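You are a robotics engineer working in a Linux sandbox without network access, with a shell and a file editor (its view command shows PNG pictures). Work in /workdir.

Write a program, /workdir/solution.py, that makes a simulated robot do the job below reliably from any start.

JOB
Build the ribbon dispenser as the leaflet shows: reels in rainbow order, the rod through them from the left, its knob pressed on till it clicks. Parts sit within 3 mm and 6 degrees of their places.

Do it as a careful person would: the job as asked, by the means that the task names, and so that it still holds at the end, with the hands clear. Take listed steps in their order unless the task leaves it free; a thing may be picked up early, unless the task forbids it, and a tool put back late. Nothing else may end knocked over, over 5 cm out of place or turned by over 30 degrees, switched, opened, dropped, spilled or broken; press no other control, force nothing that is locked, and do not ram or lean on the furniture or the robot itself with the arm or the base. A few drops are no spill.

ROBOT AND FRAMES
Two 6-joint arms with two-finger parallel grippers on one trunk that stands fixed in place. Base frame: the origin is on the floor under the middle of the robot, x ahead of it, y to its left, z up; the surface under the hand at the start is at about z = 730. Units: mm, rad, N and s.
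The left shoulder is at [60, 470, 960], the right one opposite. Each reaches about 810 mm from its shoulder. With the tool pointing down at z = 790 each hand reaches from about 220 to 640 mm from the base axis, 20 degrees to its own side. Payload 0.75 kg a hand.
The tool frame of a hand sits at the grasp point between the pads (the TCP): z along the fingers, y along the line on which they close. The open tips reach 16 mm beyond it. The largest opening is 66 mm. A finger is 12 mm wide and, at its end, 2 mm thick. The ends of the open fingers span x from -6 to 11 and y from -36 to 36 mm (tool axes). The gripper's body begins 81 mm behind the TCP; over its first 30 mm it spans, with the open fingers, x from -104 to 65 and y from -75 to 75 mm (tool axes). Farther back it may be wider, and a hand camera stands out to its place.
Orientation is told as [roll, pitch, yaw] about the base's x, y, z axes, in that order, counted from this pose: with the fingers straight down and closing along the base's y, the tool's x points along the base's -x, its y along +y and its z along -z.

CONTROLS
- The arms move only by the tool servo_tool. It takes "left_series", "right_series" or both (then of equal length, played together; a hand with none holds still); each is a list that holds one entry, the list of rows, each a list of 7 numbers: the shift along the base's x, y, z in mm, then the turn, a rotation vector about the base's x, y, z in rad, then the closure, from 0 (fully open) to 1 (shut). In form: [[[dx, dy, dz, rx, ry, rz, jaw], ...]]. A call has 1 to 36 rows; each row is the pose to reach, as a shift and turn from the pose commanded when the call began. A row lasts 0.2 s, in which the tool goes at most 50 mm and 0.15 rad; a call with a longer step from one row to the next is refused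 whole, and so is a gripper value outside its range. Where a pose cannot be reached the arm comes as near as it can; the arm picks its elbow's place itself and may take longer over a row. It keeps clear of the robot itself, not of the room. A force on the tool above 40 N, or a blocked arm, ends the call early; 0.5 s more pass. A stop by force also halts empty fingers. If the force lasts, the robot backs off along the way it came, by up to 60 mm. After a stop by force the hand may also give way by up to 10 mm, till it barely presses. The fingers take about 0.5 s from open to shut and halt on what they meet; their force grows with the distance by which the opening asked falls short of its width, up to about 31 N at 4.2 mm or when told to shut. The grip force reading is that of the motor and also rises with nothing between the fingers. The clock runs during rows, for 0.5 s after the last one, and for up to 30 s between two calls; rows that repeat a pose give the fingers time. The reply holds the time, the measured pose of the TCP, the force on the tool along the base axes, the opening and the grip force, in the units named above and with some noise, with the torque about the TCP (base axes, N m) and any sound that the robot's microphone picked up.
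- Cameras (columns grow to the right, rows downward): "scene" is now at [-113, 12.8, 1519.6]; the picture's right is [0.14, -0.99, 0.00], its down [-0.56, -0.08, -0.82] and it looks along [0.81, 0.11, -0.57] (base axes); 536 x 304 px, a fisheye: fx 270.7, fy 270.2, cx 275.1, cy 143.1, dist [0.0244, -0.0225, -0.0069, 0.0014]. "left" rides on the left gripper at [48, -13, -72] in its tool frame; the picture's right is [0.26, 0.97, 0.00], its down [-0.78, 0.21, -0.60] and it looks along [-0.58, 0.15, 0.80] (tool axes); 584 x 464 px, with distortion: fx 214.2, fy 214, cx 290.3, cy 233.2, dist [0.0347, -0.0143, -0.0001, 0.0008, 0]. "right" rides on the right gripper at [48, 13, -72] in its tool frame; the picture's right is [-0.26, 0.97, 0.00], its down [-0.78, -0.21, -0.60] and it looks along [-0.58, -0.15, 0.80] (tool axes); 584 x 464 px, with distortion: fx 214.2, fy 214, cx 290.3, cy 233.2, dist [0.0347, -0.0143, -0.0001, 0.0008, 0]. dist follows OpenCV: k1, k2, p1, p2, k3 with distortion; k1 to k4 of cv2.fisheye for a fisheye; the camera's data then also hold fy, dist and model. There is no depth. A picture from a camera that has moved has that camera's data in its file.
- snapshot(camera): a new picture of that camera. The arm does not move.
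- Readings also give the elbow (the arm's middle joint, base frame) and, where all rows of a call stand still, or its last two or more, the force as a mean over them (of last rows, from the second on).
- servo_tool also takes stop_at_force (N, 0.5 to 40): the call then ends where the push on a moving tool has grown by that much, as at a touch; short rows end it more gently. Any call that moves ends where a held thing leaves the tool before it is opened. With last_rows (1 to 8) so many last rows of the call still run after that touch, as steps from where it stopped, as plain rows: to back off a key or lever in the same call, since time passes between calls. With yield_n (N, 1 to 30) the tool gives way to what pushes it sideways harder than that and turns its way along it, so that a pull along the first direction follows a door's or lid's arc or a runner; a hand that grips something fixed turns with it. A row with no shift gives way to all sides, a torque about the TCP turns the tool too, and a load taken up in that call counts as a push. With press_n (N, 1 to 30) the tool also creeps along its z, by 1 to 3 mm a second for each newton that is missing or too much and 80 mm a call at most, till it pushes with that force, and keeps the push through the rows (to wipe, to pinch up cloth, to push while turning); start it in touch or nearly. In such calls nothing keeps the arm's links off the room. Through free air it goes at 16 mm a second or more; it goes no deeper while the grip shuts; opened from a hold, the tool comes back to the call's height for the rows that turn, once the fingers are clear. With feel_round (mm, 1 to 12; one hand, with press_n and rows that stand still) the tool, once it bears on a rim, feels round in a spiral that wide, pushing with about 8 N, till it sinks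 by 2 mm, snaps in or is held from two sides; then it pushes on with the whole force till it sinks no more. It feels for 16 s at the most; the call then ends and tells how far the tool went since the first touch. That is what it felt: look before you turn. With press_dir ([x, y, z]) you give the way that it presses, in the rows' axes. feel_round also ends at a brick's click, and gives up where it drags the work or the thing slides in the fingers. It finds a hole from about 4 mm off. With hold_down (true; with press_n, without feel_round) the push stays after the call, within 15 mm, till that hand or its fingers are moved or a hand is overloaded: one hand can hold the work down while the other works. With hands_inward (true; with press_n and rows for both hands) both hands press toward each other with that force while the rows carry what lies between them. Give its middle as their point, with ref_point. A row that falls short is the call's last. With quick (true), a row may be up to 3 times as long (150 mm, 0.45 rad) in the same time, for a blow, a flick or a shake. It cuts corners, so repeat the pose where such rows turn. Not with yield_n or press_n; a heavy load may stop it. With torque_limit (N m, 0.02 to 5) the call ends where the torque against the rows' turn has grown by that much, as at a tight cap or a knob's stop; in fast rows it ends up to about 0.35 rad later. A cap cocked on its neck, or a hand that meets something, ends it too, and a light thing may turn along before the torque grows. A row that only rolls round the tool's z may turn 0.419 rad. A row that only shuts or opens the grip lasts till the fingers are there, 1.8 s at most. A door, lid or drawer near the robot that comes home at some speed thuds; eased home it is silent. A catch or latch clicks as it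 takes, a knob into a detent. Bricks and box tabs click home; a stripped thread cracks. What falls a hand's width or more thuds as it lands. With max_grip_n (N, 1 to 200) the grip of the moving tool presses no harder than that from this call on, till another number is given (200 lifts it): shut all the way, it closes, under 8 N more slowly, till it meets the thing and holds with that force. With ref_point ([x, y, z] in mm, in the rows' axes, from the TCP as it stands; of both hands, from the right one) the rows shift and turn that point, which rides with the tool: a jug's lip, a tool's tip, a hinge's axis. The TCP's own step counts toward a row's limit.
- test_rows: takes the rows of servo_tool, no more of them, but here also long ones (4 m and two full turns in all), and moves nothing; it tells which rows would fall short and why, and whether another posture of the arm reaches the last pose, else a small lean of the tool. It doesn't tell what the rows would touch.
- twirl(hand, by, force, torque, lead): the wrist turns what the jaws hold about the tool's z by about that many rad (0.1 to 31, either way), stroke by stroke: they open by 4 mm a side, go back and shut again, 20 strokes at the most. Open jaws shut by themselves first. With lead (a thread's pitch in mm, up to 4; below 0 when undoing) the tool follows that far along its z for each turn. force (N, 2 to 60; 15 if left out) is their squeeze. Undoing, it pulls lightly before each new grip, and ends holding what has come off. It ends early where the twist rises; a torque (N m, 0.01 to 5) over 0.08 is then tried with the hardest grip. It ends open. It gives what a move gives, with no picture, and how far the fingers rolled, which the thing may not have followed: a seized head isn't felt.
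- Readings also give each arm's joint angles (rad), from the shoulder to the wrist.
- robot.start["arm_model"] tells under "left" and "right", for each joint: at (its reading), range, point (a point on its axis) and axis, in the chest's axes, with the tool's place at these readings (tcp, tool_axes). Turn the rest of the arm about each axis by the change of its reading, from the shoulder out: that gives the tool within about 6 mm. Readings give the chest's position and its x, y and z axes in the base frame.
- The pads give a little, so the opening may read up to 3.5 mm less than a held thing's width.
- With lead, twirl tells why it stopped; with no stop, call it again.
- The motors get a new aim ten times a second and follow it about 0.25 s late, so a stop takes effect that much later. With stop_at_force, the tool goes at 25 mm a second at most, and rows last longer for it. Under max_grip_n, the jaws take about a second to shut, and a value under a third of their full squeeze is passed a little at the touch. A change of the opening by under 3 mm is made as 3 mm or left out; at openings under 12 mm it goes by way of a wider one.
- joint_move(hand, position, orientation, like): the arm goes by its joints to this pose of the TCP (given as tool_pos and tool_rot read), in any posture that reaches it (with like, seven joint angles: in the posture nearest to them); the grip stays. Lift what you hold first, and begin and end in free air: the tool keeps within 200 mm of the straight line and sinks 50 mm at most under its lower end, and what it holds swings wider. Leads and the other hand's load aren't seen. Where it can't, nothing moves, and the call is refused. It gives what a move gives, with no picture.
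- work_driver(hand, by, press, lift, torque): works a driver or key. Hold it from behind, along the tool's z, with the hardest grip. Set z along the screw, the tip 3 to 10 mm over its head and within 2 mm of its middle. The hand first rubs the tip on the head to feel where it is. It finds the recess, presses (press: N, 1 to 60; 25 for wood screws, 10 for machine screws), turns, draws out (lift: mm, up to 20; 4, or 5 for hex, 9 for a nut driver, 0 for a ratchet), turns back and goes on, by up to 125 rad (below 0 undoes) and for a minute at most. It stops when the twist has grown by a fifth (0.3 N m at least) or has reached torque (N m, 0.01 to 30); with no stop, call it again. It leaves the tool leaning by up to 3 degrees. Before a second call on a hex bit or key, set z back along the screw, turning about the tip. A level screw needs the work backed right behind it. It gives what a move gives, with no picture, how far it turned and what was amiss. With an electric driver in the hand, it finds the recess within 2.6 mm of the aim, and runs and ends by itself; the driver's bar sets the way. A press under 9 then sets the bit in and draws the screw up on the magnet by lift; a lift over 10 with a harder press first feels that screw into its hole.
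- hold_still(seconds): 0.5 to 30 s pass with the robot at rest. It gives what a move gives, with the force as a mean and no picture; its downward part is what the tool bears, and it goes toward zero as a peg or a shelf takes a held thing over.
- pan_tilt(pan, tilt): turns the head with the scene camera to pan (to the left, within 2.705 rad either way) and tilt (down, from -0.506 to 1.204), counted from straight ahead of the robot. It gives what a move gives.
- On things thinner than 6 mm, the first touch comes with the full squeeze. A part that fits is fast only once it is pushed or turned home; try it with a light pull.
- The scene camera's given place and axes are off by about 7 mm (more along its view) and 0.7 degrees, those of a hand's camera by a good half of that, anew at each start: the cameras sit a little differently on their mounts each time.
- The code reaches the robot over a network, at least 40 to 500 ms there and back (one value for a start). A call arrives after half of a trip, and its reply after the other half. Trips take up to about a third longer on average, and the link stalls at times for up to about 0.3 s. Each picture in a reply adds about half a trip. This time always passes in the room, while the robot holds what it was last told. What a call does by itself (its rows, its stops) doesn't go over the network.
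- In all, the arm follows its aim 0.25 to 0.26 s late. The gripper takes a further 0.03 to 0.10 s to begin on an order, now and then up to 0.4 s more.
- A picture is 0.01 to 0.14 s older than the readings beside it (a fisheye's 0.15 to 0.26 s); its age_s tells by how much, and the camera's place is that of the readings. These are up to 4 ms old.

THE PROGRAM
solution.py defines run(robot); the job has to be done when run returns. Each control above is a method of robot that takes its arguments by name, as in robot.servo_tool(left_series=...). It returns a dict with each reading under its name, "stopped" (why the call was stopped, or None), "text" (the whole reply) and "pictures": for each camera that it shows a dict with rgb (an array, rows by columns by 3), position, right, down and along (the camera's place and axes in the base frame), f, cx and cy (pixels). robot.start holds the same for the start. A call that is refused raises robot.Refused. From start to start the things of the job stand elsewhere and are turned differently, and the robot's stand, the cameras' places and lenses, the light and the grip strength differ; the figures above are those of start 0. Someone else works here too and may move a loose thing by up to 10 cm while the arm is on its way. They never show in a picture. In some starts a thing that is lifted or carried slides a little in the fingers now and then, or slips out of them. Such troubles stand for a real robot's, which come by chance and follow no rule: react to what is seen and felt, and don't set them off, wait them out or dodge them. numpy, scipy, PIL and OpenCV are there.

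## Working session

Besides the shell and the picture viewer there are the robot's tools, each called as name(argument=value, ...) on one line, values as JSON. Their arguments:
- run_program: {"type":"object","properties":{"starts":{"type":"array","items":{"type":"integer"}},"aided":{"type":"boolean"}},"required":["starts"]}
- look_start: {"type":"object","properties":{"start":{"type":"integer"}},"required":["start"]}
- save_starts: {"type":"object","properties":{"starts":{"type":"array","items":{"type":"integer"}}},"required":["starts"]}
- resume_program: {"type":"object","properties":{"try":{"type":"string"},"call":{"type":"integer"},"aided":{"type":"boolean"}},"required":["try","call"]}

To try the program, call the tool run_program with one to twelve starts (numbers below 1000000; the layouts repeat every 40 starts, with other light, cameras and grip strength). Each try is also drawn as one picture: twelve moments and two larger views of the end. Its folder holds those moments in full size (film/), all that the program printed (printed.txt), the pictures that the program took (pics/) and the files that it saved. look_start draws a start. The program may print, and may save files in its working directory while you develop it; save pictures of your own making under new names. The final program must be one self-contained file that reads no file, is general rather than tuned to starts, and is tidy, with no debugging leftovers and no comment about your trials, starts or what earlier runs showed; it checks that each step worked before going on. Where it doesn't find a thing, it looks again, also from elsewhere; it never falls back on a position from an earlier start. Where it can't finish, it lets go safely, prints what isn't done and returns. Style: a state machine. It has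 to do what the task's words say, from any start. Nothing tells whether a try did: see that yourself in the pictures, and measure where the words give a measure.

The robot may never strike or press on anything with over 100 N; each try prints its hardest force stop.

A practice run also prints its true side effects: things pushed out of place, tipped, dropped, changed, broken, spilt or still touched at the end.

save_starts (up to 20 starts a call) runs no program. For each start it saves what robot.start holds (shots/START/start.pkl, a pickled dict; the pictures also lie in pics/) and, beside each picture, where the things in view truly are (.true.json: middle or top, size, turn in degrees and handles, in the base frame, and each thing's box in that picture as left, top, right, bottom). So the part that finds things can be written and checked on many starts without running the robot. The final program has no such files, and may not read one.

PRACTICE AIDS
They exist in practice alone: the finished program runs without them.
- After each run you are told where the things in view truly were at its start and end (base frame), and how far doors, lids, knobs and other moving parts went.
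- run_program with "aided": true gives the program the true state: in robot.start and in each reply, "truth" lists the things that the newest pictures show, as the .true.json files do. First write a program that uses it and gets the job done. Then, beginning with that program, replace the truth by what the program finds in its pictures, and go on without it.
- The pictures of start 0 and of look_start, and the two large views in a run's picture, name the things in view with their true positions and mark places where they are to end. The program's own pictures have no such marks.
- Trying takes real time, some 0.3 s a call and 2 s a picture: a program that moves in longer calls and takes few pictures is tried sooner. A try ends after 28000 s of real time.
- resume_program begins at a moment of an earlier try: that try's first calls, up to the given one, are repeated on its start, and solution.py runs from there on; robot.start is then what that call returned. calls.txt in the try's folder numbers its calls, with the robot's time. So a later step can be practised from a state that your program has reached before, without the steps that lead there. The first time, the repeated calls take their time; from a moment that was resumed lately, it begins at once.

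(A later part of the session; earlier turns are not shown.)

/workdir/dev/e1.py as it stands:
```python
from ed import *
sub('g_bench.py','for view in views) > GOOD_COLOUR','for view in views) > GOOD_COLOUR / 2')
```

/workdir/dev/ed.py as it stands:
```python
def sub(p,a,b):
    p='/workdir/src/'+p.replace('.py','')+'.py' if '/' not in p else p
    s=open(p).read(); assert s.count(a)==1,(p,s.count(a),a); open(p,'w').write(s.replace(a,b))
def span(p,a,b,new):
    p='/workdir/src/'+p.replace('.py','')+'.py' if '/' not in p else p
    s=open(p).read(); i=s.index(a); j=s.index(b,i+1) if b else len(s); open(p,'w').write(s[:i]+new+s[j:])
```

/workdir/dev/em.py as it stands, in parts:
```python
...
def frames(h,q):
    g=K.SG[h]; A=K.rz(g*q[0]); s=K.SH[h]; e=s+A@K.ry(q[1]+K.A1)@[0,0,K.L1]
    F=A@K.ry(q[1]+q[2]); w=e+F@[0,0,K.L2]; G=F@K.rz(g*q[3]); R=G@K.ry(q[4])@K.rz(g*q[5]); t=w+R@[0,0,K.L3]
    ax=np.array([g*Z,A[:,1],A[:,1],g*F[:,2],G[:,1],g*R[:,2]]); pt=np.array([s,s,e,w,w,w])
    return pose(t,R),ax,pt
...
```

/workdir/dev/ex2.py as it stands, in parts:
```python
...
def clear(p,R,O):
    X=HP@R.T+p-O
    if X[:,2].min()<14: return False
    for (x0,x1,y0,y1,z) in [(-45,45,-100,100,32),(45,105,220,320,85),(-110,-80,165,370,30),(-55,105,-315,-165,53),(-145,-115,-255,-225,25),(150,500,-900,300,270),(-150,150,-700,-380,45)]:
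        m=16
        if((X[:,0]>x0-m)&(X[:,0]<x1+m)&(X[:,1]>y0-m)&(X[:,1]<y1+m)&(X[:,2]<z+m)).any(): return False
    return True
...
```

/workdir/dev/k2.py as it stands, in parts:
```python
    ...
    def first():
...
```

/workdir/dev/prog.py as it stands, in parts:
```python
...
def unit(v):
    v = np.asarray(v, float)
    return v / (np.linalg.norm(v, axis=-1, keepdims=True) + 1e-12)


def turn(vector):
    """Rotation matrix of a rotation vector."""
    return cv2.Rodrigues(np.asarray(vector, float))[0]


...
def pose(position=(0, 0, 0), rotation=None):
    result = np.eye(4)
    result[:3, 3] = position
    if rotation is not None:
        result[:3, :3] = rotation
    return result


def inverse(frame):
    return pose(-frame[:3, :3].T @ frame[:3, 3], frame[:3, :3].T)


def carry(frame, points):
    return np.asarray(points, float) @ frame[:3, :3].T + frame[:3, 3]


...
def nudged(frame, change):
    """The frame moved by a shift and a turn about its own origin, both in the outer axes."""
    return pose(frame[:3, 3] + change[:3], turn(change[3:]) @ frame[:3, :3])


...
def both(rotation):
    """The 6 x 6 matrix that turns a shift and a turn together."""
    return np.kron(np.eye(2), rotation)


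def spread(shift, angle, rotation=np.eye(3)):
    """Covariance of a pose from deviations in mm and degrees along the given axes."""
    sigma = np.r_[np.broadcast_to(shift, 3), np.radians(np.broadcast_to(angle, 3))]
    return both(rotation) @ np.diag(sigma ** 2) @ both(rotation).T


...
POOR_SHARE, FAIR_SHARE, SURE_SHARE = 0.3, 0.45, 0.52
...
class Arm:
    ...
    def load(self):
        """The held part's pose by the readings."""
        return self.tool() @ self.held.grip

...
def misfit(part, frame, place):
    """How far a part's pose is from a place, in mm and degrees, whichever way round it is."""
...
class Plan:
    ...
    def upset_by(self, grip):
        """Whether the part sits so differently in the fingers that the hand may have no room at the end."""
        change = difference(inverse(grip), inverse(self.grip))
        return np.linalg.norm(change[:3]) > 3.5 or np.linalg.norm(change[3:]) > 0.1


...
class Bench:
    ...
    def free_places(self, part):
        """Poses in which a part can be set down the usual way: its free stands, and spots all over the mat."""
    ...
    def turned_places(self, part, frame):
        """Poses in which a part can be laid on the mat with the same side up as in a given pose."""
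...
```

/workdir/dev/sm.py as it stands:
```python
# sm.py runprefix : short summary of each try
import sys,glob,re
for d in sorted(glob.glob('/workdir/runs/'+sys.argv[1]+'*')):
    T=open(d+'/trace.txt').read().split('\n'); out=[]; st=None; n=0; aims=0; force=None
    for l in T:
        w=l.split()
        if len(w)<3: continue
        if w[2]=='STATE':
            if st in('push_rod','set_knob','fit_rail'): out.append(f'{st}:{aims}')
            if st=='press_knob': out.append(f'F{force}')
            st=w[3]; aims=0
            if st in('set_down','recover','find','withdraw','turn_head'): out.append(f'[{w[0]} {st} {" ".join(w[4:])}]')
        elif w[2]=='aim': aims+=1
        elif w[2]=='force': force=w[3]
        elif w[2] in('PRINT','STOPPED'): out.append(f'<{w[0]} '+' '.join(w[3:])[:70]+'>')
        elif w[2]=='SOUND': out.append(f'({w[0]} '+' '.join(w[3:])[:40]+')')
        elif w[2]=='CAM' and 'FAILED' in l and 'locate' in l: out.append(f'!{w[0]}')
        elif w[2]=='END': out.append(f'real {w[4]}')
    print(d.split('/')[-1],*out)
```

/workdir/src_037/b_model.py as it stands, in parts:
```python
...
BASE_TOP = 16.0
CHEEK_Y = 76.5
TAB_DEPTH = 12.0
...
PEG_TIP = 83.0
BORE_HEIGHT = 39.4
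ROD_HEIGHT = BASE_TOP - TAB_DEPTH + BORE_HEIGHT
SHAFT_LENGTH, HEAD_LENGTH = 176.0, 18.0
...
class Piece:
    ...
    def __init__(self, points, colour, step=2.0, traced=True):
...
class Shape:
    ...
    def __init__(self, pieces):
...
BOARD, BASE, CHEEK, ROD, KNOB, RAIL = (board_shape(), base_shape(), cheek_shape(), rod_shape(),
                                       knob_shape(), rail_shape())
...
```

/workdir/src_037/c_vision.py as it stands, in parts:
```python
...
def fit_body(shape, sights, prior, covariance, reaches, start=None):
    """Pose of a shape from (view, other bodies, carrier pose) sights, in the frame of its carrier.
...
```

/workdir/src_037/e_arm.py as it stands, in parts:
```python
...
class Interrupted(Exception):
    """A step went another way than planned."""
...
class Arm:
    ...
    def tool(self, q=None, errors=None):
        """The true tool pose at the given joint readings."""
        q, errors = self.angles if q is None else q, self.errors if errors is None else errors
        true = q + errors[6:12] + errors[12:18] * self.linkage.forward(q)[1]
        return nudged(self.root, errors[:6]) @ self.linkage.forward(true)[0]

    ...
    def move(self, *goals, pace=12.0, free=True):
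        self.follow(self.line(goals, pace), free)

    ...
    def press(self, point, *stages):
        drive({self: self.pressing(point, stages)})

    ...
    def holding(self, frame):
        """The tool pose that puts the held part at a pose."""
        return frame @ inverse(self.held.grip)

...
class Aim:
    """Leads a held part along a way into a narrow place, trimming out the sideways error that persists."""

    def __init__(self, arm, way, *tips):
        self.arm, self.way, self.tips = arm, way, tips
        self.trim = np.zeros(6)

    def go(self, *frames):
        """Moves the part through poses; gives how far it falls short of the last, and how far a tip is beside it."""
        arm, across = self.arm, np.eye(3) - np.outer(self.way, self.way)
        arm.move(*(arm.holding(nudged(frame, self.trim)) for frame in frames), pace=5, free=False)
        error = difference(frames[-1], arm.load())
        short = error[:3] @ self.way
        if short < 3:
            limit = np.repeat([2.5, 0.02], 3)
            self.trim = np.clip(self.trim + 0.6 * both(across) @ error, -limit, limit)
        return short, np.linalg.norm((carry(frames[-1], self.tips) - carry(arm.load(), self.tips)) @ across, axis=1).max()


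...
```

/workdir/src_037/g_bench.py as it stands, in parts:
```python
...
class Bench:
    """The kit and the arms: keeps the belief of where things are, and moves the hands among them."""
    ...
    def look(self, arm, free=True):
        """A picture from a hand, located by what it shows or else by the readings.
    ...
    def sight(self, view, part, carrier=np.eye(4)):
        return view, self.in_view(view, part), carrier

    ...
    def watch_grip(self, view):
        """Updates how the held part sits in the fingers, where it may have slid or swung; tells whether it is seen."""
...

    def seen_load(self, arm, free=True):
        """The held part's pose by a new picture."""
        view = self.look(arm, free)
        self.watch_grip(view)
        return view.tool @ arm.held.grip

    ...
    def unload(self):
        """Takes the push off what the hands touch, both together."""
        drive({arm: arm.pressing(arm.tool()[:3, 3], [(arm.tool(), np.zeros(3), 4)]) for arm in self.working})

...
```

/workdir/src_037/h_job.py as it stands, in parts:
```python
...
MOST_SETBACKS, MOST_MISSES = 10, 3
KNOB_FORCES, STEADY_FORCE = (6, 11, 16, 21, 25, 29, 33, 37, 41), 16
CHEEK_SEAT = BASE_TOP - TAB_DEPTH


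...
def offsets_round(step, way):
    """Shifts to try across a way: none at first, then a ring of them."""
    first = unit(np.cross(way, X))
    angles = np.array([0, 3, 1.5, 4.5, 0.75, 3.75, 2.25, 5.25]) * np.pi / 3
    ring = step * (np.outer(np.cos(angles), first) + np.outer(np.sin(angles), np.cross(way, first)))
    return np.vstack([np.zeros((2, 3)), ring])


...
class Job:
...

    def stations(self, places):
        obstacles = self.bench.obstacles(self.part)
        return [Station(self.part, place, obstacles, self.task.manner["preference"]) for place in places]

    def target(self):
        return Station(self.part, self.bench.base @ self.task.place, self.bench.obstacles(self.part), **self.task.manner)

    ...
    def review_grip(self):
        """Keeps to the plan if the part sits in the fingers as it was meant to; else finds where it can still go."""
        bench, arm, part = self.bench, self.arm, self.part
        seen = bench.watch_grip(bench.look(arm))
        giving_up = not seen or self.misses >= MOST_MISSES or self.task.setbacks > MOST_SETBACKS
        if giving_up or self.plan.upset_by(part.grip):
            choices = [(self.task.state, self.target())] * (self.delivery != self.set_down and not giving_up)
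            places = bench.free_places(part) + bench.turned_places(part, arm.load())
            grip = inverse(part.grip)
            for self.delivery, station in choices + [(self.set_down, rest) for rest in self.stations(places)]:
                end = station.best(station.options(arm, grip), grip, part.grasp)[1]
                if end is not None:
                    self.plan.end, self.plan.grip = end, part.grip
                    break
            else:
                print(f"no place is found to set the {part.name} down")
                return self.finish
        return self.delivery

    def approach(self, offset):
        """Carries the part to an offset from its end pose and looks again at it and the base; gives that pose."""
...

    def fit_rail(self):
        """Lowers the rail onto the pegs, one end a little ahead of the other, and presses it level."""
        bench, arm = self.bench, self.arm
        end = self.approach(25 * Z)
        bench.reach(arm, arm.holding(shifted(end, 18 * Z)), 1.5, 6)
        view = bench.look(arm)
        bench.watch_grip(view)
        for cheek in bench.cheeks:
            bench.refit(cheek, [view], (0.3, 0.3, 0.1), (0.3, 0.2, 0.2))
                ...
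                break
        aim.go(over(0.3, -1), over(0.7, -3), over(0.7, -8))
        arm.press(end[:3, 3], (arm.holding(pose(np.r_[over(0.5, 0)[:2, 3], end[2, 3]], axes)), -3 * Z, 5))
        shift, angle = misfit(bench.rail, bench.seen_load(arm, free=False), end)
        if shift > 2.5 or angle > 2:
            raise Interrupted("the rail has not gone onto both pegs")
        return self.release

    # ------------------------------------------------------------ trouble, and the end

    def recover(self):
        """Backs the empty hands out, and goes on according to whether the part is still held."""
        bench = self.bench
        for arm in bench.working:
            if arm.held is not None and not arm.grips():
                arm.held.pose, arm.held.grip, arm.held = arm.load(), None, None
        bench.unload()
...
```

View /workdir/v/a.png

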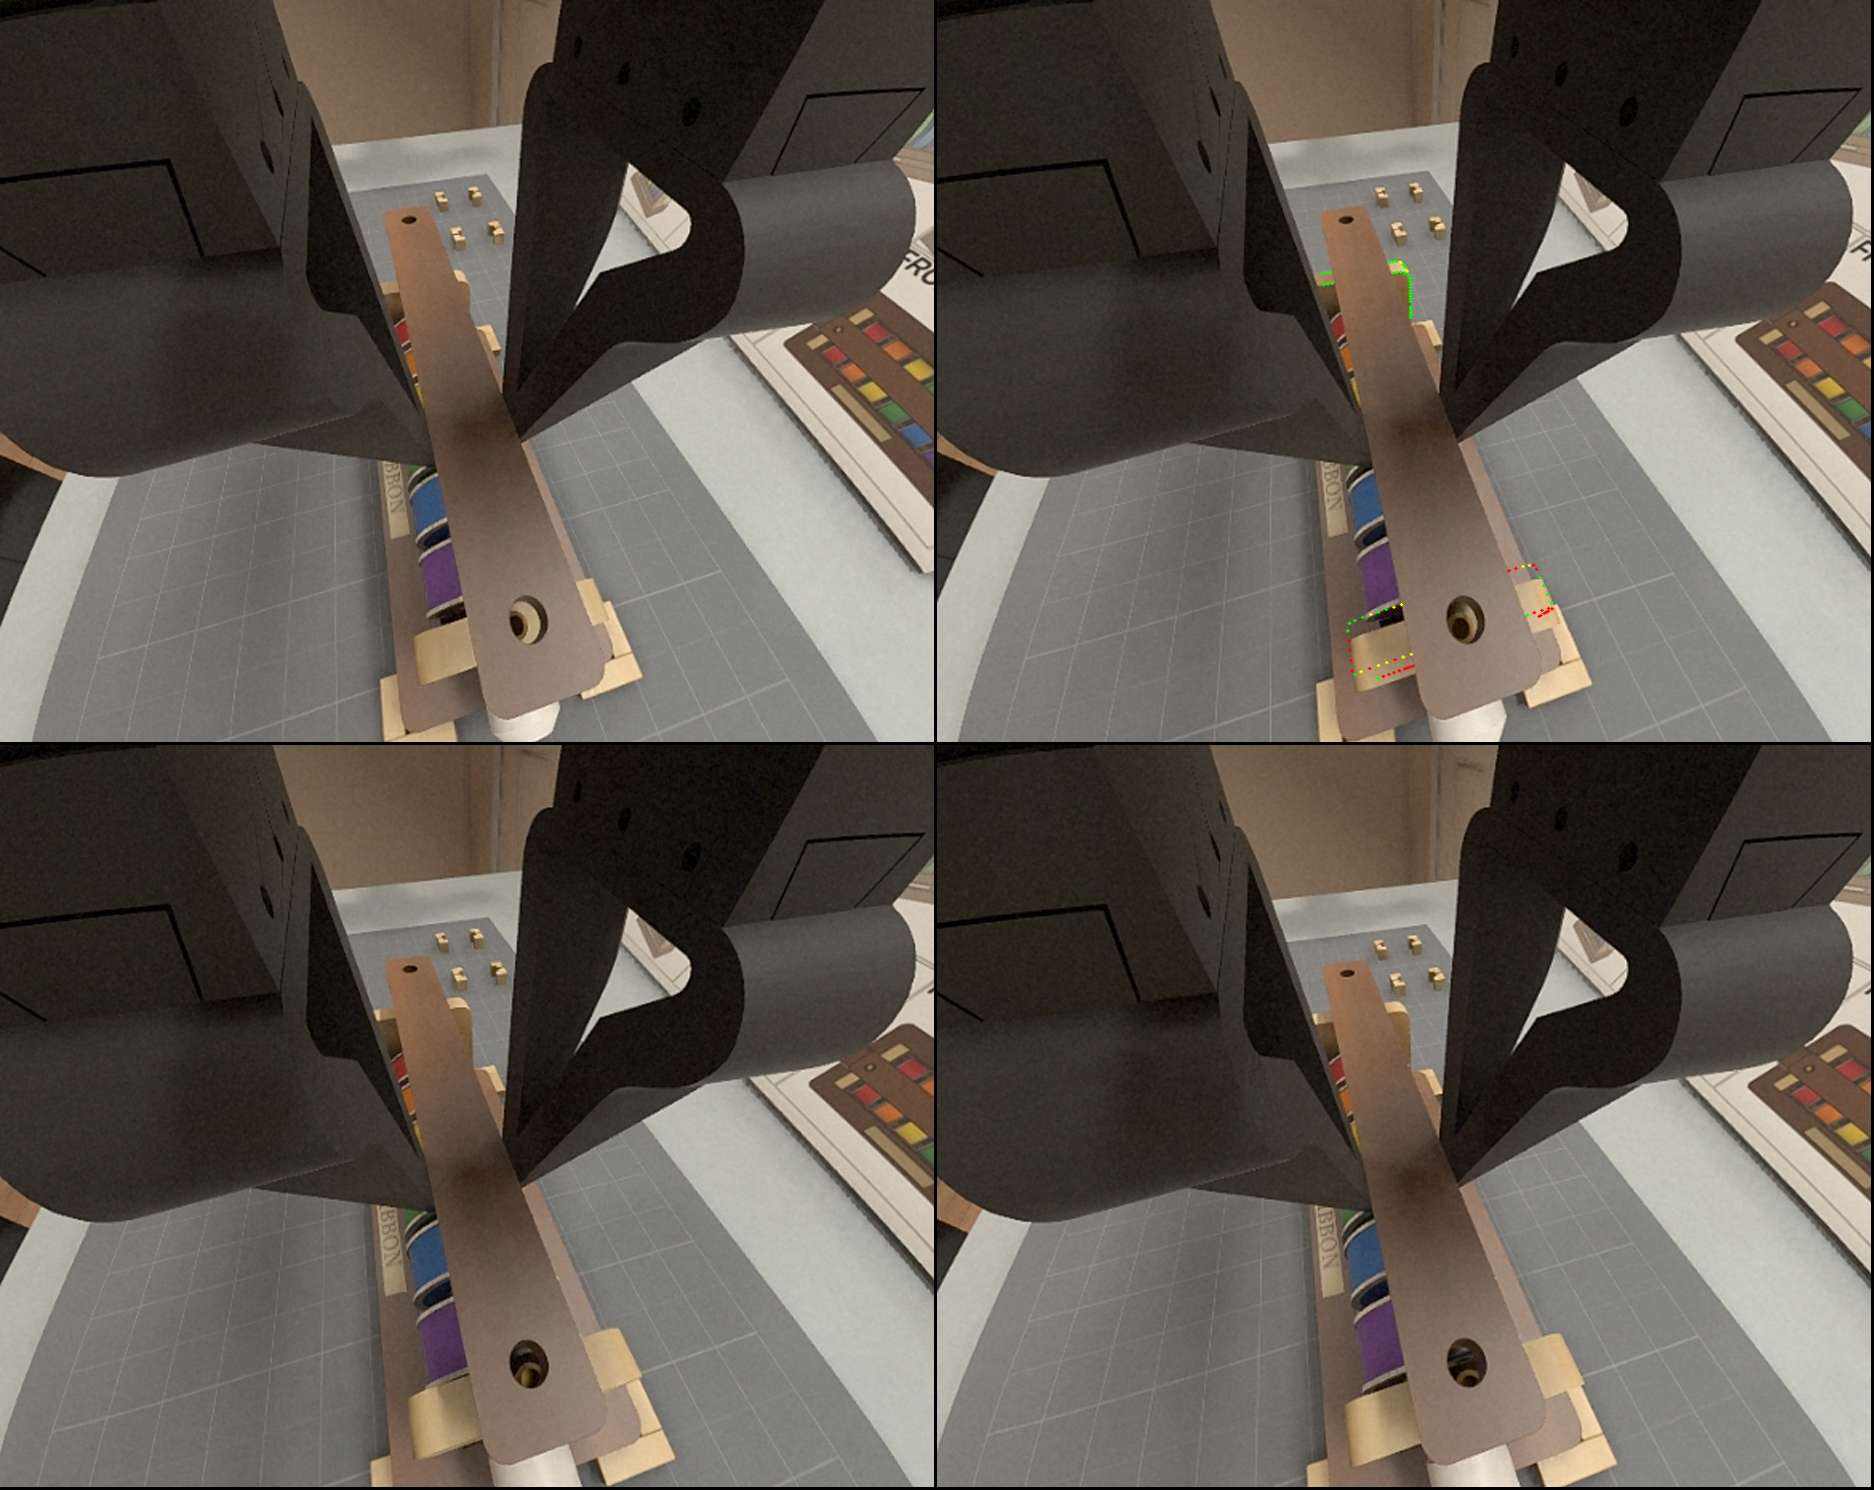

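```bash
cd /workdir/dev; export OMP_NUM_THREADS=1 OPENBLAS_NUM_THREADS=1; sed -n '/^def fit_body/,/^def [a-z]*_[a-z]*(.*zzz/p' ../src/c_vision.py | head -50; cat > t62.py <<'E'
import sys,glob,pickle,numpy as np
sys.path.insert(0,'/workdir/dev'); from prog import *
np.set_printoptions(precision=1,suppress=True)
def B(b): return [(eval(n),f) for n,f in b]
for run in sorted(glob.glob('/workdir/runs/'+sys.argv[1]+'*')):
    F=pickle.load(open(run+'/fits.pkl','rb')); out={}
    for f in F:
        if f[1]=='CHEEK' and len(f[2])==1 and abs(f[4][0,0]-0.09)<1e-6:
            n,bb,car=f[2][0]
            v=pickle.load(open(f'{run}/views/{n:03d}.pkl','rb'))[0]; v.rgb=v.rgb.astype(np.float32)
            old=f[3]; up=pose(old[:3,3],turn(np.cross(old[:3,2],Z))@old[:3,:3]); s=[(v,B(bb),car)]
            lean=lambda fr: np.degrees(fr[1,2])
            t=fit_body(CHEEK,s,up,spread((.3,.3,.1),(.3,.2,.2)),(3,2))
            fs=[fit_body(CHEEK,s,nudged(up,np.radians([0,0,0,a,0,0])),spread((.3,.3,.1),(1.5,.3,.3)),(7,4,2)) for a in (0,-3,3)]
            b=max(fs,key=lambda r:r[2])
            out.setdefault(n,[]).append('y%+3.0f old %+.1f | up %2.0f/%.2f free %+.1f(%.1f) %2.0f/%.2f'%(old[1,3],lean(old),t[2],t[3],lean(b[0]),np.degrees(b[1][3,3]**.5),b[2],b[3]))
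    for n,o in out.items(): print(run[-7:],n,'   '.join(o))
E
python3 t62.py 037
```

```text
def fit_body(shape, sights, prior, covariance, reaches, start=None):
    """Pose of a shape from (view, other bodies, carrier pose) sights, in the frame of its carrier.

    Returns the pose, its covariance, and the score and share of matches."""
    frame = prior if start is None else start
    for reach in reaches:
        sets = []
        for view, bodies, carrier in sights:
            traces = edge_traces(view, [0], [(shape, carrier @ frame)] + bodies, reach, 2.0)
            sets.append((view, carrier, traces, carry(inverse(carrier @ frame), traces.points)))

        def terms(frame, width):
            parts = []
            for view, carrier, traces, local in sets:
                points = carry(carrier @ frame, local)
                pull = view.pull(points, traces.normals) @ carrier[:3, :3]
                rows = np.c_[pull, np.cross(local @ frame[:3, :3].T, pull), traces.outward]
                parts.append((rows, *traces.match(view, points, width)))
            return [np.concatenate(column) for column in zip(*parts)]

        frame, result = solve(frame, prior, covariance, terms, reach)
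    score = terms(frame, 1.0)[2].sum()
    return frame, result, score, score / (sum(traces.trust for _, _, traces, _ in sets) + 3)
start13 390 y-76 old +0.2 | up 24/0.68 free +0.1(0.2) 24/0.69   y+77 old +0.0 | up 26/0.74 free -0.2(0.4) 26/0.75
start13 405 y-76 old +0.1 | up 22/0.61 free +0.1(0.2) 22/0.62   y+77 old +0.1 | up 25/0.73 free -0.0(0.5) 25/0.73
start14 351 y-77 old -0.1 | up 21/0.58 free +0.2(0.2) 22/0.59   y+76 old +0.2 | up 14/0.59 free +0.4(0.5) 15/0.61
start24 358 y-77 old +0.1 | up 18/0.58 free +0.0(0.2) 19/0.60   y+76 old +0.2 | up 19/0.64 free +0.5(0.5) 20/0.68
start24 374 y-77 old +0.1 | up 25/0.63 free +0.3(0.2) 24/0.62   y+76 old +0.3 | up 18/0.64 free +0.4(0.5) 19/0.65
start24 391 y-77 old +0.2 | up 21/0.65 free +0.0(0.2) 22/0.66   y+76 old +0.4 | up 16/0.63 free +0.2(0.5) 16/0.64
start26 333 y-77 old +0.1 | up 21/0.67 free -0.0(0.2) 20/0.65   y+76 old +0.0 | up  3/0.43 free +0.2(1.1)  3/0.43
start28 352 y-77 old +0.1 | up 62/0.72 free +0.1(0.2) 63/0.73   y+76 old -0.1 | up 21/0.80 free +0.6(0.7) 21/0.75
start28 369 y-76 old +0.1 | up 60/0.69 free +0.0(0.2) 60/0.70   y+76 old -0.1 | up 19/0.76 free +0.5(0.6) 19/0.74
start29 368 y-77 old +0.2 | up 18/0.50 free +0.2(0.2) 18/0.49   y+76 old +0.1 | up  3/0.35 free +2.9(1.3)  3/0.38
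start31 347 y-77 old +0.2 | up 22/0.51 free +0.4(0.2) 26/0.57   y+76 old -0.1 | up 16/0.68 free +0.3(0.6) 16/0.69
start31 360 y-77 old +0.3 | up 24/0.57 free +0.1(0.2) 25/0.59   y+76 old -0.0 | up 15/0.70 free +0.2(0.6) 15/0.70
start31 375 y-77 old +0.2 | up 26/0.59 free +0.3(0.2) 26/0.60   y+76 old +0.0 | up 12/0.65 free +0.2(0.7) 12/0.67
start31 447 y-77 old +0.3 | up 25/0.62 free +0.2(0.2) 25/0.62   y+76 old +0.0 | up  2/0.29 free +0.1(1.3)  2/0.30
start32 323 y-77 old +3.3 | up  3/0.10 free +3.2(0.2) 20/0.57   y+76 old +0.1 | up 19/0.75 free +0.1(0.5) 20/0.76
start32 335 y-77 old +3.3 | up 24/0.63 free +0.5(0.2) 26/0.68   y+76 old +0.1 | up 22/0.75 free +0.2(0.4) 22/0.76
start32 350 y-77 old +3.3 | up 22/0.63 free +0.6(0.2) 22/0.65   y+76 old +0.1 | up 21/0.73 free +0.3(0.5) 22/0.74
start32 392 y-77 old +3.3 | up  3/0.10 free +0.7(0.2) 22/0.64   y+76 old +0.1 | up 20/0.71 free +0.6(0.5) 22/0.76
start32 403 y-77 old +3.3 | up 17/0.54 free +0.4(0.2) 18/0.57   y+76 old +0.1 | up 16/0.64 free +0.3(0.5) 17/0.66
start32 420 y-77 old +3.3 | up 20/0.53 free +0.3(0.2) 20/0.50   y+76 old +0.1 | up 14/0.63 free +0.6(0.6) 15/0.65
start33 357 y-77 old +0.0 | up 43/0.59 free +0.1(0.2) 45/0.61   y+76 old +0.2 | up  8/0.61 free +0.1(0.8)  8/0.61
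start34 313 y-77 old +0.0 | up  1/0.20 free +0.0(1.3)  1/0.20   y+76 old +0.2 | up 26/0.62 free +0.1(0.2) 26/0.62
start35 313 y-76 old +0.1 | up 10/0.60 free +0.0(0.6) 10/0.62   y+76 old +0.2 | up 26/0.59 free +0.1(0.2) 26/0.59
start35 330 y-76 old +0.1 | up  7/0.50 free +0.0(0.7)  7/0.52   y+76 old +0.2 | up 20/0.52 free -0.5(0.2) 22/0.56
start35 346 y-76 old +0.1 | up  6/0.53 free +0.1(0.7)  6/0.53   y+76 old -0.2 | up 22/0.55 free +0.6(0.2) 22/0.55
start36 320 y-76 old +0.3 | up 21/0.65 free +0.2(0.2) 22/0.69   y+77 old +0.1 | up 21/0.77 free +0.2(0.4) 21/0.77
```

```bash
cd /workdir/dev; export OMP_NUM_THREADS=1 OPENBLAS_NUM_THREADS=1; cat ed.py; cat > u.py <<'E'
from ed import *
span('h_job.py','    def fit_rail(self):','    # ------------------------------------------------------------ trouble, and the end','''    def pegs(self):
        """The pegs' tips, the one under the hand's camera first."""
        tips = [carry(cheek.pose, PEG_TIP * Z) for cheek in self.bench.cheeks]
        return np.array(sorted(tips, key=lambda tip: -tip @ self.arm.tool()[:3, 0]))

    def over_pegs(self, index, heights, beside=0.0):
        """The rail with its holes so high over the pegs' tips, and one of them right over its peg."""
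        mouths, axes = self.pegs() + np.outer(heights, Z), self.plan.end[:3, :3]
        way = unit(mouths[1] - mouths[0])
        tilt = turn(np.cross(axes[:, 1], way) * np.sign(axes[:, 1] @ way))
        return pose(mouths[index] + beside + (1 - 2 * index) * CHEEK_Y * way + 5 * tilt[:, 2], tilt @ axes)

    def hook(self, index, high, low, sunk):
        """Lowers the rail by stages, and aims it anew each time, till one of its holes is seen to be on its peg."""
        bench, arm = self.bench, self.arm
        hole = carry(inverse(self.over_pegs(index, (0, 0))), self.pegs()[index])
        aim = Aim(arm, -Z, hole)
        for beside in offsets_round(1.0, Z):
            for _ in range(4):
                if aim.go(self.over_pegs(index, high, beside), self.over_pegs(index, low, beside))[1] < 0.8:
                    break
            view = bench.look(arm)
            if not bench.watch_grip(view):
                break
            for cheek in bench.cheeks:
                bench.watch_lean(cheek, view)
            aim.go(self.over_pegs(index, low, beside), self.over_pegs(index, sunk, beside))
            x, y, z = carry(bench.seen_load(arm, free=False), hole) - self.pegs()[index]
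            if z < -1.8 and np.hypot(x, y) < 8:
                return
        raise Interrupted("the rail does not go onto a peg")

    def fit_rail(self):
        """Sets the lower end of the tilted rail on its peg."""
        self.approach(25 * Z)
        self.hook(0, (8, 16), (3, 11), (-5, 3))
        return self.level_rail

    def level_rail(self):
        """Sets the other end on its peg, and presses the rail down onto the cheeks."""
        arm, end = self.arm, self.plan.end
        self.hook(1, (-4, 6), (-5, 3), (-7, -5))
        arm.press(end[:3, 3], (arm.holding(end), -3 * Z, 5))
        shift, angle = misfit(self.part, self.bench.seen_load(arm, free=False), end)
        if shift > 3 or angle > 2:
            raise Interrupted("the rail has not gone onto both pegs")
        return self.release

''')
sub('e_arm.py','''    def __init__(self, arm, way, *tips):
        self.arm, self.way, self.tips = arm, way, tips''','''    def __init__(self, arm, way, tip):
        self.arm, self.way, self.tip = arm, way, tip''')
sub('e_arm.py','and how far a tip is beside it','and how far its tip is beside it')
sub('e_arm.py','0.6 * both(across) @ error, -limit','0.6 * np.r_[across @ error[:3], error[3:]], -limit')
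sub('e_arm.py','np.linalg.norm((carry(frames[-1], self.tips) - carry(arm.load(), self.tips)) @ across, axis=1).max()','np.linalg.norm(across @ (carry(frames[-1], self.tip) - carry(arm.load(), self.tip)))')
sub('g_bench.py','''    def seen_load(self''','''    def watch_lean(self, cheek, view):
        """Updates how a cheek stands in its slot: upright, unless it is clearly seen to lean."""
        upright = pose(carry(self.base, (0, np.sign(cheek.pose[1, 3]) * CHEEK_Y, CHEEK_SEAT)),
                       turn(np.cross(cheek.pose[:3, 2], Z)) @ cheek.pose[:3, :3])
        sights = [self.sight(view, cheek)]
        cheek.pose, _, score, _ = fit_body(CHEEK, sights, upright, spread((0.3, 0.3, 0.1), 0.2), (3, 2))
        score = 1.2 * score + 3
        for lean in np.radians([0, -3, 3]):
            start = pose(upright[:3, 3], turn(lean * X) @ upright[:3, :3])
            frame, _, fit, share = fit_body(CHEEK, sights, start, spread((0.3, 0.3, 0.1), (1.5, 0.3, 0.3)), (7, 4, 2))
            if fit > score and share > FAIR_SHARE:
                cheek.pose, score = frame, fit

    def seen_load(self''')
sub('h_job.py','CHEEK_SEAT = BASE_TOP - TAB_DEPTH\n','')
sub('b_model.py','ROD_HEIGHT = BASE_TOP - TAB_DEPTH + BORE_HEIGHT','CHEEK_SEAT = BASE_TOP - TAB_DEPTH\nROD_HEIGHT = CHEEK_SEAT + BORE_HEIGHT')
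E
PYTHONPATH=. python3 u.py; grep -n "SHARE *=" ../src/*.py; grep -n "SHARE," ../src/c_vision.py
cat > h61.py <<'E'
def hook(job,state):
    import numpy as np
    np.set_printoptions(precision=1,suppress=True)
    bench,arm=job.bench,job.arm
    sl=P.Bench.seen_load; wl=P.Bench.watch_lean; out=[]
    def holes(fr):
        H=carry(fr,[(0,76.5,0),(0,-76.5,0)])-5*Z
        return [min(H-q,key=np.linalg.norm) for q in job.pegs()]
    def seen(b,a,free=True):
        r=sl(b,a,free); h=holes(r); out.append('   drop %s %s'%tuple(h)); return r
    def lean(b,c,v):
        wl(b,c,v)
        if c is b.cheeks[1]: out.append('\n hover %s %s lean %.1f %.1f'%(*holes(v.tool@arm.held.grip),*[np.degrees(c.pose[1,2]) for c in b.cheeks]))
    P.Bench.seen_load=seen; P.Bench.watch_lean=lean
    for i in range(N):
        try:
            job.fit_rail(); job.level_rail(); out.append(' OK')
        except Interrupted as e: out.append(str(e))
        P.print(i,*out,'tcp',inverse(job.part.grip)[:3,3]); out.clear()
        job.plan.grip=job.part.grip
        bench.unload(); arm.move(arm.holding(job.clear),pace=6,free=False)
    return job.report
N=6
E
./mk.sh '037_start32/ck/388_fit_rail.pkl' h61.py
```

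```text
def sub(p,a,b):
    p='/workdir/src/'+p.replace('.py','')+'.py' if '/' not in p else p
    s=open(p).read(); assert s.count(a)==1,(p,s.count(a),a); open(p,'w').write(s.replace(a,b))
def span(p,a,b,new):
    p='/workdir/src/'+p.replace('.py','')+'.py' if '/' not in p else p
    s=open(p).read(); i=s.index(a); j=s.index(b,i+1) if b else len(s); open(p,'w').write(s[:i]+new+s[j:])
../src/d_search.py:5:POOR_SHARE, FAIR_SHARE, SURE_SHARE = 0.3, 0.45, 0.52
```

resume_program(try="037_start32", call=388)

```text
start 32: the program ran to its end; ended at 970 s after 102 calls; force stops 0; side effects: rd rail is still touched; picture: runs/039_start32/film.png
truly, at the start (base frame, mm): end cheek middle [525.0, 210.0, 777.0], turned -90.0 degrees; end cheek middle [525.0, 130.0, 777.0], turned -90.0 degrees; red satin reel middle [525.0, -340.0, 763.0], turned 10.0 degrees; orange satin reel middle [425.0, -400.0, 763.0], turned 11.0 degrees; yellow satin reel middle [425.0, -280.0, 763.0], turned 16.0 degrees; green satin reel middle [525.0, -280.0, 763.0], turned 12.0 degrees; blue satin reel middle [425.0, -340.0, 763.0], turned 13.0 degrees; purple satin reel middle [525.0, -400.0, 763.0], turned 8.0 degrees; reel rod middle [354.0, 167.0, 753.0], turned 0.0 degrees; tie rail middle [324.0, -145.0, 741.0], turned -136.0 degrees; rod knob middle [321.0, -340.0, 747.0], turned 180.0 degrees; ribbon project board middle [420.0, -80.0, 741.0], turned -90.0 degrees; dispenser base middle [450.0, -100.0, 752.0], turned -90.0 degrees; folded yellow t-shirt middle [455.0, -605.0, 761.0], turned -89.0 degrees; folded yellow t-shirt middle [465.0, -601.0, 740.0], turned -91.0 degrees
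truly, at the end (base frame, mm): end cheek middle [449.0, -24.0, 781.0], turned -90.0 degrees; end cheek middle [448.0, -177.0, 781.0], turned -90.0 degrees; red satin reel middle [449.0, -45.0, 779.0], turned 180.0 degrees; orange satin reel middle [449.0, -67.0, 779.0], turned 180.0 degrees; yellow satin reel middle [449.0, -90.0, 779.0], turned 0.0 degrees; green satin reel middle [448.0, -112.0, 779.0], turned 180.0 degrees; blue satin reel middle [448.0, -134.0, 779.0], turned 180.0 degrees; purple satin reel middle [448.0, -158.0, 779.0], turned 0.0 degrees; tie rail middle [449.0, -101.0, 842.0], turned -90.0 degrees; rod knob middle [449.0, -191.0, 778.0], turned 180.0 degrees; dispenser base middle [449.0, -101.0, 752.0], turned -90.0 degrees; ribbon project board middle [419.0, -80.0, 741.0], turned -90.0 degrees; dispenser leaflet middle [775.0, -12.0, 863.0], turned -98.0 degrees
0 
 hover [-1.   3.7  3.3] [-1.4  3.9 11.1] lean 0.1 0.0    drop [ 0.3 -0.5 -5.4] [ 0.6 -0.4  2.9] 
 hover [-0.6 -0.5 -5.2] [-0.4 -0.3  3. ] lean 0.1 -0.0    drop [ 0.  -0.2 -6.3] [ 0.3  0.2 -3.7]    drop [-0.  -0.1 -9.1] [ 0.   0.3 -9. ]  OK tcp [-0.3 31.5 12.7]
1 
 hover [-0.1  0.2  3.9] [-0.2  0.4 12.7] lean 0.1 0.0    drop [-1.1  0.4 -4.1] [-0.8  0.6  4.5] 
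 hover [ 0.1 -0.4 -4.9] [ 0.2 -0.3  3.1] lean 0.0 0.0    drop [-0.4 -0.7 -6. ] [-0.4 -0.5 -3.5]    drop [-0.6 -0.7 -9.1] [-0.5 -0.5 -9. ]  OK tcp [-0.3 31.5 12.7]
2 
 hover [ 0.6 -1.1  3.4] [ 0.1 -0.8 11.1] lean 0.1 -0.0    drop [-1.5 -1.4 -4.9] [-0.6 -1.1  3.3] 
 hover [-0.8 -0.5 -4.5] [-0.  -0.4  4.1] lean 0.1 0.0    drop [ 0.1 -0.3 -5.5] [ 0.3  0.  -2.9]    drop [-0.4 -0.  -9.2] [-0.1  0.3 -9.2]  OK tcp [-0.3 31.5 12.7]
3 
 hover [-1.  -0.4  1.3] [-0.4 -0.1  9.4] lean 0.1 0.0    drop [-0.3 -0.5 -4.4] [-0.7 -0.2  4. ] 
 hover [ 0.1 -0.  -4.5] [-0.3  0.1  3.8] lean 0.1 0.0    drop [-0.1  0.6 -6.7] [ 0.4  1.  -4.2]    drop [-0.4 -0.7 -9.2] [-0.2 -0.3 -8.6]  OK tcp [-0.3 31.4 12.7]
4 
 hover [-1.4 -0.6  1.2] [-1.2 -0.3  9.1] lean 0.1 0.0    drop [-0.5  0.4 -5.4] [-1.3  0.6  3.4] 
 hover [-0.7 -0.3 -5.5] [-0.1 -0.3  3.2] lean 0.0 -0.0    drop [-0.1 -0.3 -6.7] [ 0.3 -0.1 -4. ]    drop [-0.4 -0.5 -9.2] [-0.3 -0.3 -9. ]  OK tcp [-0.3 31.4 12.6]
5 
 hover [ 0.1 -0.7  2.5] [-0.  -0.4 10.2] lean 0.1 -0.0    drop [ 1.2  0.6 -4.8] [1.6 0.8 4.2] 
 hover [ 0.3 -0.6 -6.2] [ 0.5 -0.8  2.2] lean -0.0 0.0    drop [ 0.2 -0.5 -5.6] [ 1.5 -0.6 -0.5] 
 hover [ 0.7 -0.6 -4. ] [ 0.6 -0.5  4.1] lean 0.1 -0.0    drop [-0.7 -0.1 -6.9] [ 0.1  0.2 -4. ]    drop [-0.5 -0.5 -9.2] [ 0.1 -0.2 -9.2]  OK tcp [-0.3 31.3 12.5]
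not done: tie rail
```

```bash
cd /workdir/dev; export OMP_NUM_THREADS=1 OPENBLAS_NUM_THREADS=1; cat > u.py <<'E'
from ed import *
span('h_job.py','        giving_up = not seen or','            grip = inverse(part.grip)','''        hopeless, stuck = not seen or self.task.setbacks > MOST_SETBACKS, self.misses >= MOST_MISSES
        if hopeless or stuck or self.plan.upset_by(part.grip):
            places = bench.free_places(part) + bench.turned_places(part, arm.load())
            choices = [(self.set_down, rest) for rest in self.stations(places, (0, 2.5, 5))]
            if self.delivery != self.set_down and not hopeless:
                choices.insert(len(choices) if stuck else 0, (self.task.state, self.target()))
''')
sub('h_job.py','in choices + [(self.set_down, rest) for rest in self.stations(places)]:','in choices:')
sub('h_job.py','def stations(self, places):','def stations(self, places, heights=(0,)):')
sub('h_job.py','self.task.manner["preference"]) for place','self.task.manner["preference"], heights) for place')
E
PYTHONPATH=. python3 u.py; sed -n '/def review_grip/,/return self.delivery/p' ../src/h_job.py; python3 sm.py 037 | cut -c1-420
```

```text
    def review_grip(self):
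        """Keeps to the plan if the part sits in the fingers as it was meant to; else finds where it can still go."""
        bench, arm, part = self.bench, self.arm, self.part
        seen = bench.watch_grip(bench.look(arm))
        hopeless, stuck = not seen or self.task.setbacks > MOST_SETBACKS, self.misses >= MOST_MISSES
        if hopeless or stuck or self.plan.upset_by(part.grip):
            places = bench.free_places(part) + bench.turned_places(part, arm.load())
            choices = [(self.set_down, rest) for rest in self.stations(places, (0, 2.5, 5))]
            if self.delivery != self.set_down and not hopeless:
                choices.insert(len(choices) if stuck else 0, (self.task.state, self.target()))
            grip = inverse(part.grip)
            for self.delivery, station in choices:
                end = station.best(station.options(arm, grip), grip, part.grasp)[1]
                if end is not None:
                    self.plan.end, self.plan.grip = end, part.grip
                    break
            else:
                print(f"no place is found to set the {part.name} down")
                return self.finish
        return self.delivery
037_start13 [40 set_down cheek] <94 the cheek has not gone into its slot> [94 recover cheek] [95 withdraw cheek] <288 the rod has not gone through the right cheek> push_rod:33 [288 recover rod] [289 withdraw rod] push_rod:17 set_knob:3 (359 ['heard: snap']) F16.0 <396 the rail has not gone onto both pegs> fit_rail:4 [396 recover tie rail] [397 withdraw tie rail] fit_rail:3 <422 the dispenser is built> real 1259
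037_start14 [40 set_down cheek] push_rod:18 set_knob:2 (307 ['heard: snap']) F11.0 fit_rail:6 <372 the yellow reel is not seen to sit as it should> <374 the dispenser is built> real 1103
037_start24 [40 set_down cheek] <64 the cheek has slid in the fingers> [64 recover cheek] [65 withdraw cheek] <77 the cheek has not gone into its slot> [77 recover cheek] [78 withdraw cheek] push_rod:16 set_knob:3 (317 ['heard: snap']) F11.0 <366 the rail has not gone onto both pegs> fit_rail:6 [366 recover tie rail] [367 withdraw tie rail] <382 the rail has not gone onto both pegs> fit_rail:6 [382 recover tie rail] 
037_start26 [40 set_down cheek] <209 the purple reel has slid in the fingers> [209 recover purple reel] [210 withdraw purple reel] push_rod:18 set_knob:3 (302 ['heard: snap']) F16.0 fit_rail:6 <353 the dispenser is built> real 1128
037_start28 [39 set_down cheek] push_rod:25 <283 the yellow reel is not seen to sit as it should> set_knob:4 (312 ['heard: snap']) F16.0 <360 the rail has not gone onto both pegs> fit_rail:6 [360 recover tie rail] [361 withdraw tie rail] fit_rail:6 <392 the dispenser is built> real 1310
037_start29 [39 set_down cheek] <84 the cheek has slid in the fingers> [84 recover cheek] [85 withdraw cheek] [87 set_down cheek] [97 find cheek] push_rod:19 set_knob:2 (335 ['heard: snap']) F16.0 fit_rail:6 <391 the dispenser is built> real 1332
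037_start31 [41 set_down cheek] push_rod:18 set_knob:2 (307 ['heard: snap']) F16.0 <353 the rail has not gone onto both pegs> fit_rail:4 [353 recover tie rail] [354 withdraw tie rail] <366 the rail has not gone onto both pegs> fit_rail:4 [366 recover tie rail] [367 withdraw tie rail] <383 the rail has not gone onto both pegs> fit_rail:6 [383 recover tie rail] [384 withdraw tie rail] [386 set_down tie rail] [396 find 
037_start32 [41 set_down cheek] push_rod:19 set_knob:5 (294 ['heard: snap']) F16.0 <328 the rail has not gone onto both pegs> fit_rail:3 [328 recover tie rail] [329 withdraw tie rail] <343 the rail has not gone onto both pegs> fit_rail:6 [343 recover tie rail] [344 withdraw tie rail] <358 the rail has not gone onto both pegs> fit_rail:6 [358 recover tie rail] [359 withdraw tie rail] [361 set_down tie rail] [370 find 
037_start33 [39 set_down cheek] [83 set_down cheek] push_rod:14 set_knob:5 <321 stopped in row 7 (left hand): the arm was blocked (hand on something o> <322 stopped in row 8 (left hand): the arm was blocked (hand on something o> (322 ['heard: snap']) F16.0 fit_rail:3 <374 the dispenser is built> real 1224
037_start34 push_rod:19 set_knob:5 (281 ['heard: snap']) F16.0 fit_rail:5 <335 the dispenser is built> real 1259
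037_start35 push_rod:21 set_knob:2 (281 ['heard: snap']) F11.0 <321 the rail has not gone onto both pegs> fit_rail:6 [321 recover tie rail] [322 withdraw tie rail] <338 the rail has not gone onto both pegs> fit_rail:6 [338 recover tie rail] [339 withdraw tie rail] fit_rail:2 <365 the dispenser is built> real 1106
037_start36 [41 set_down cheek] push_rod:19 set_knob:2 (293 ['heard: snap']) F11.0 fit_rail:2 <336 the dispenser is built> real 961
```

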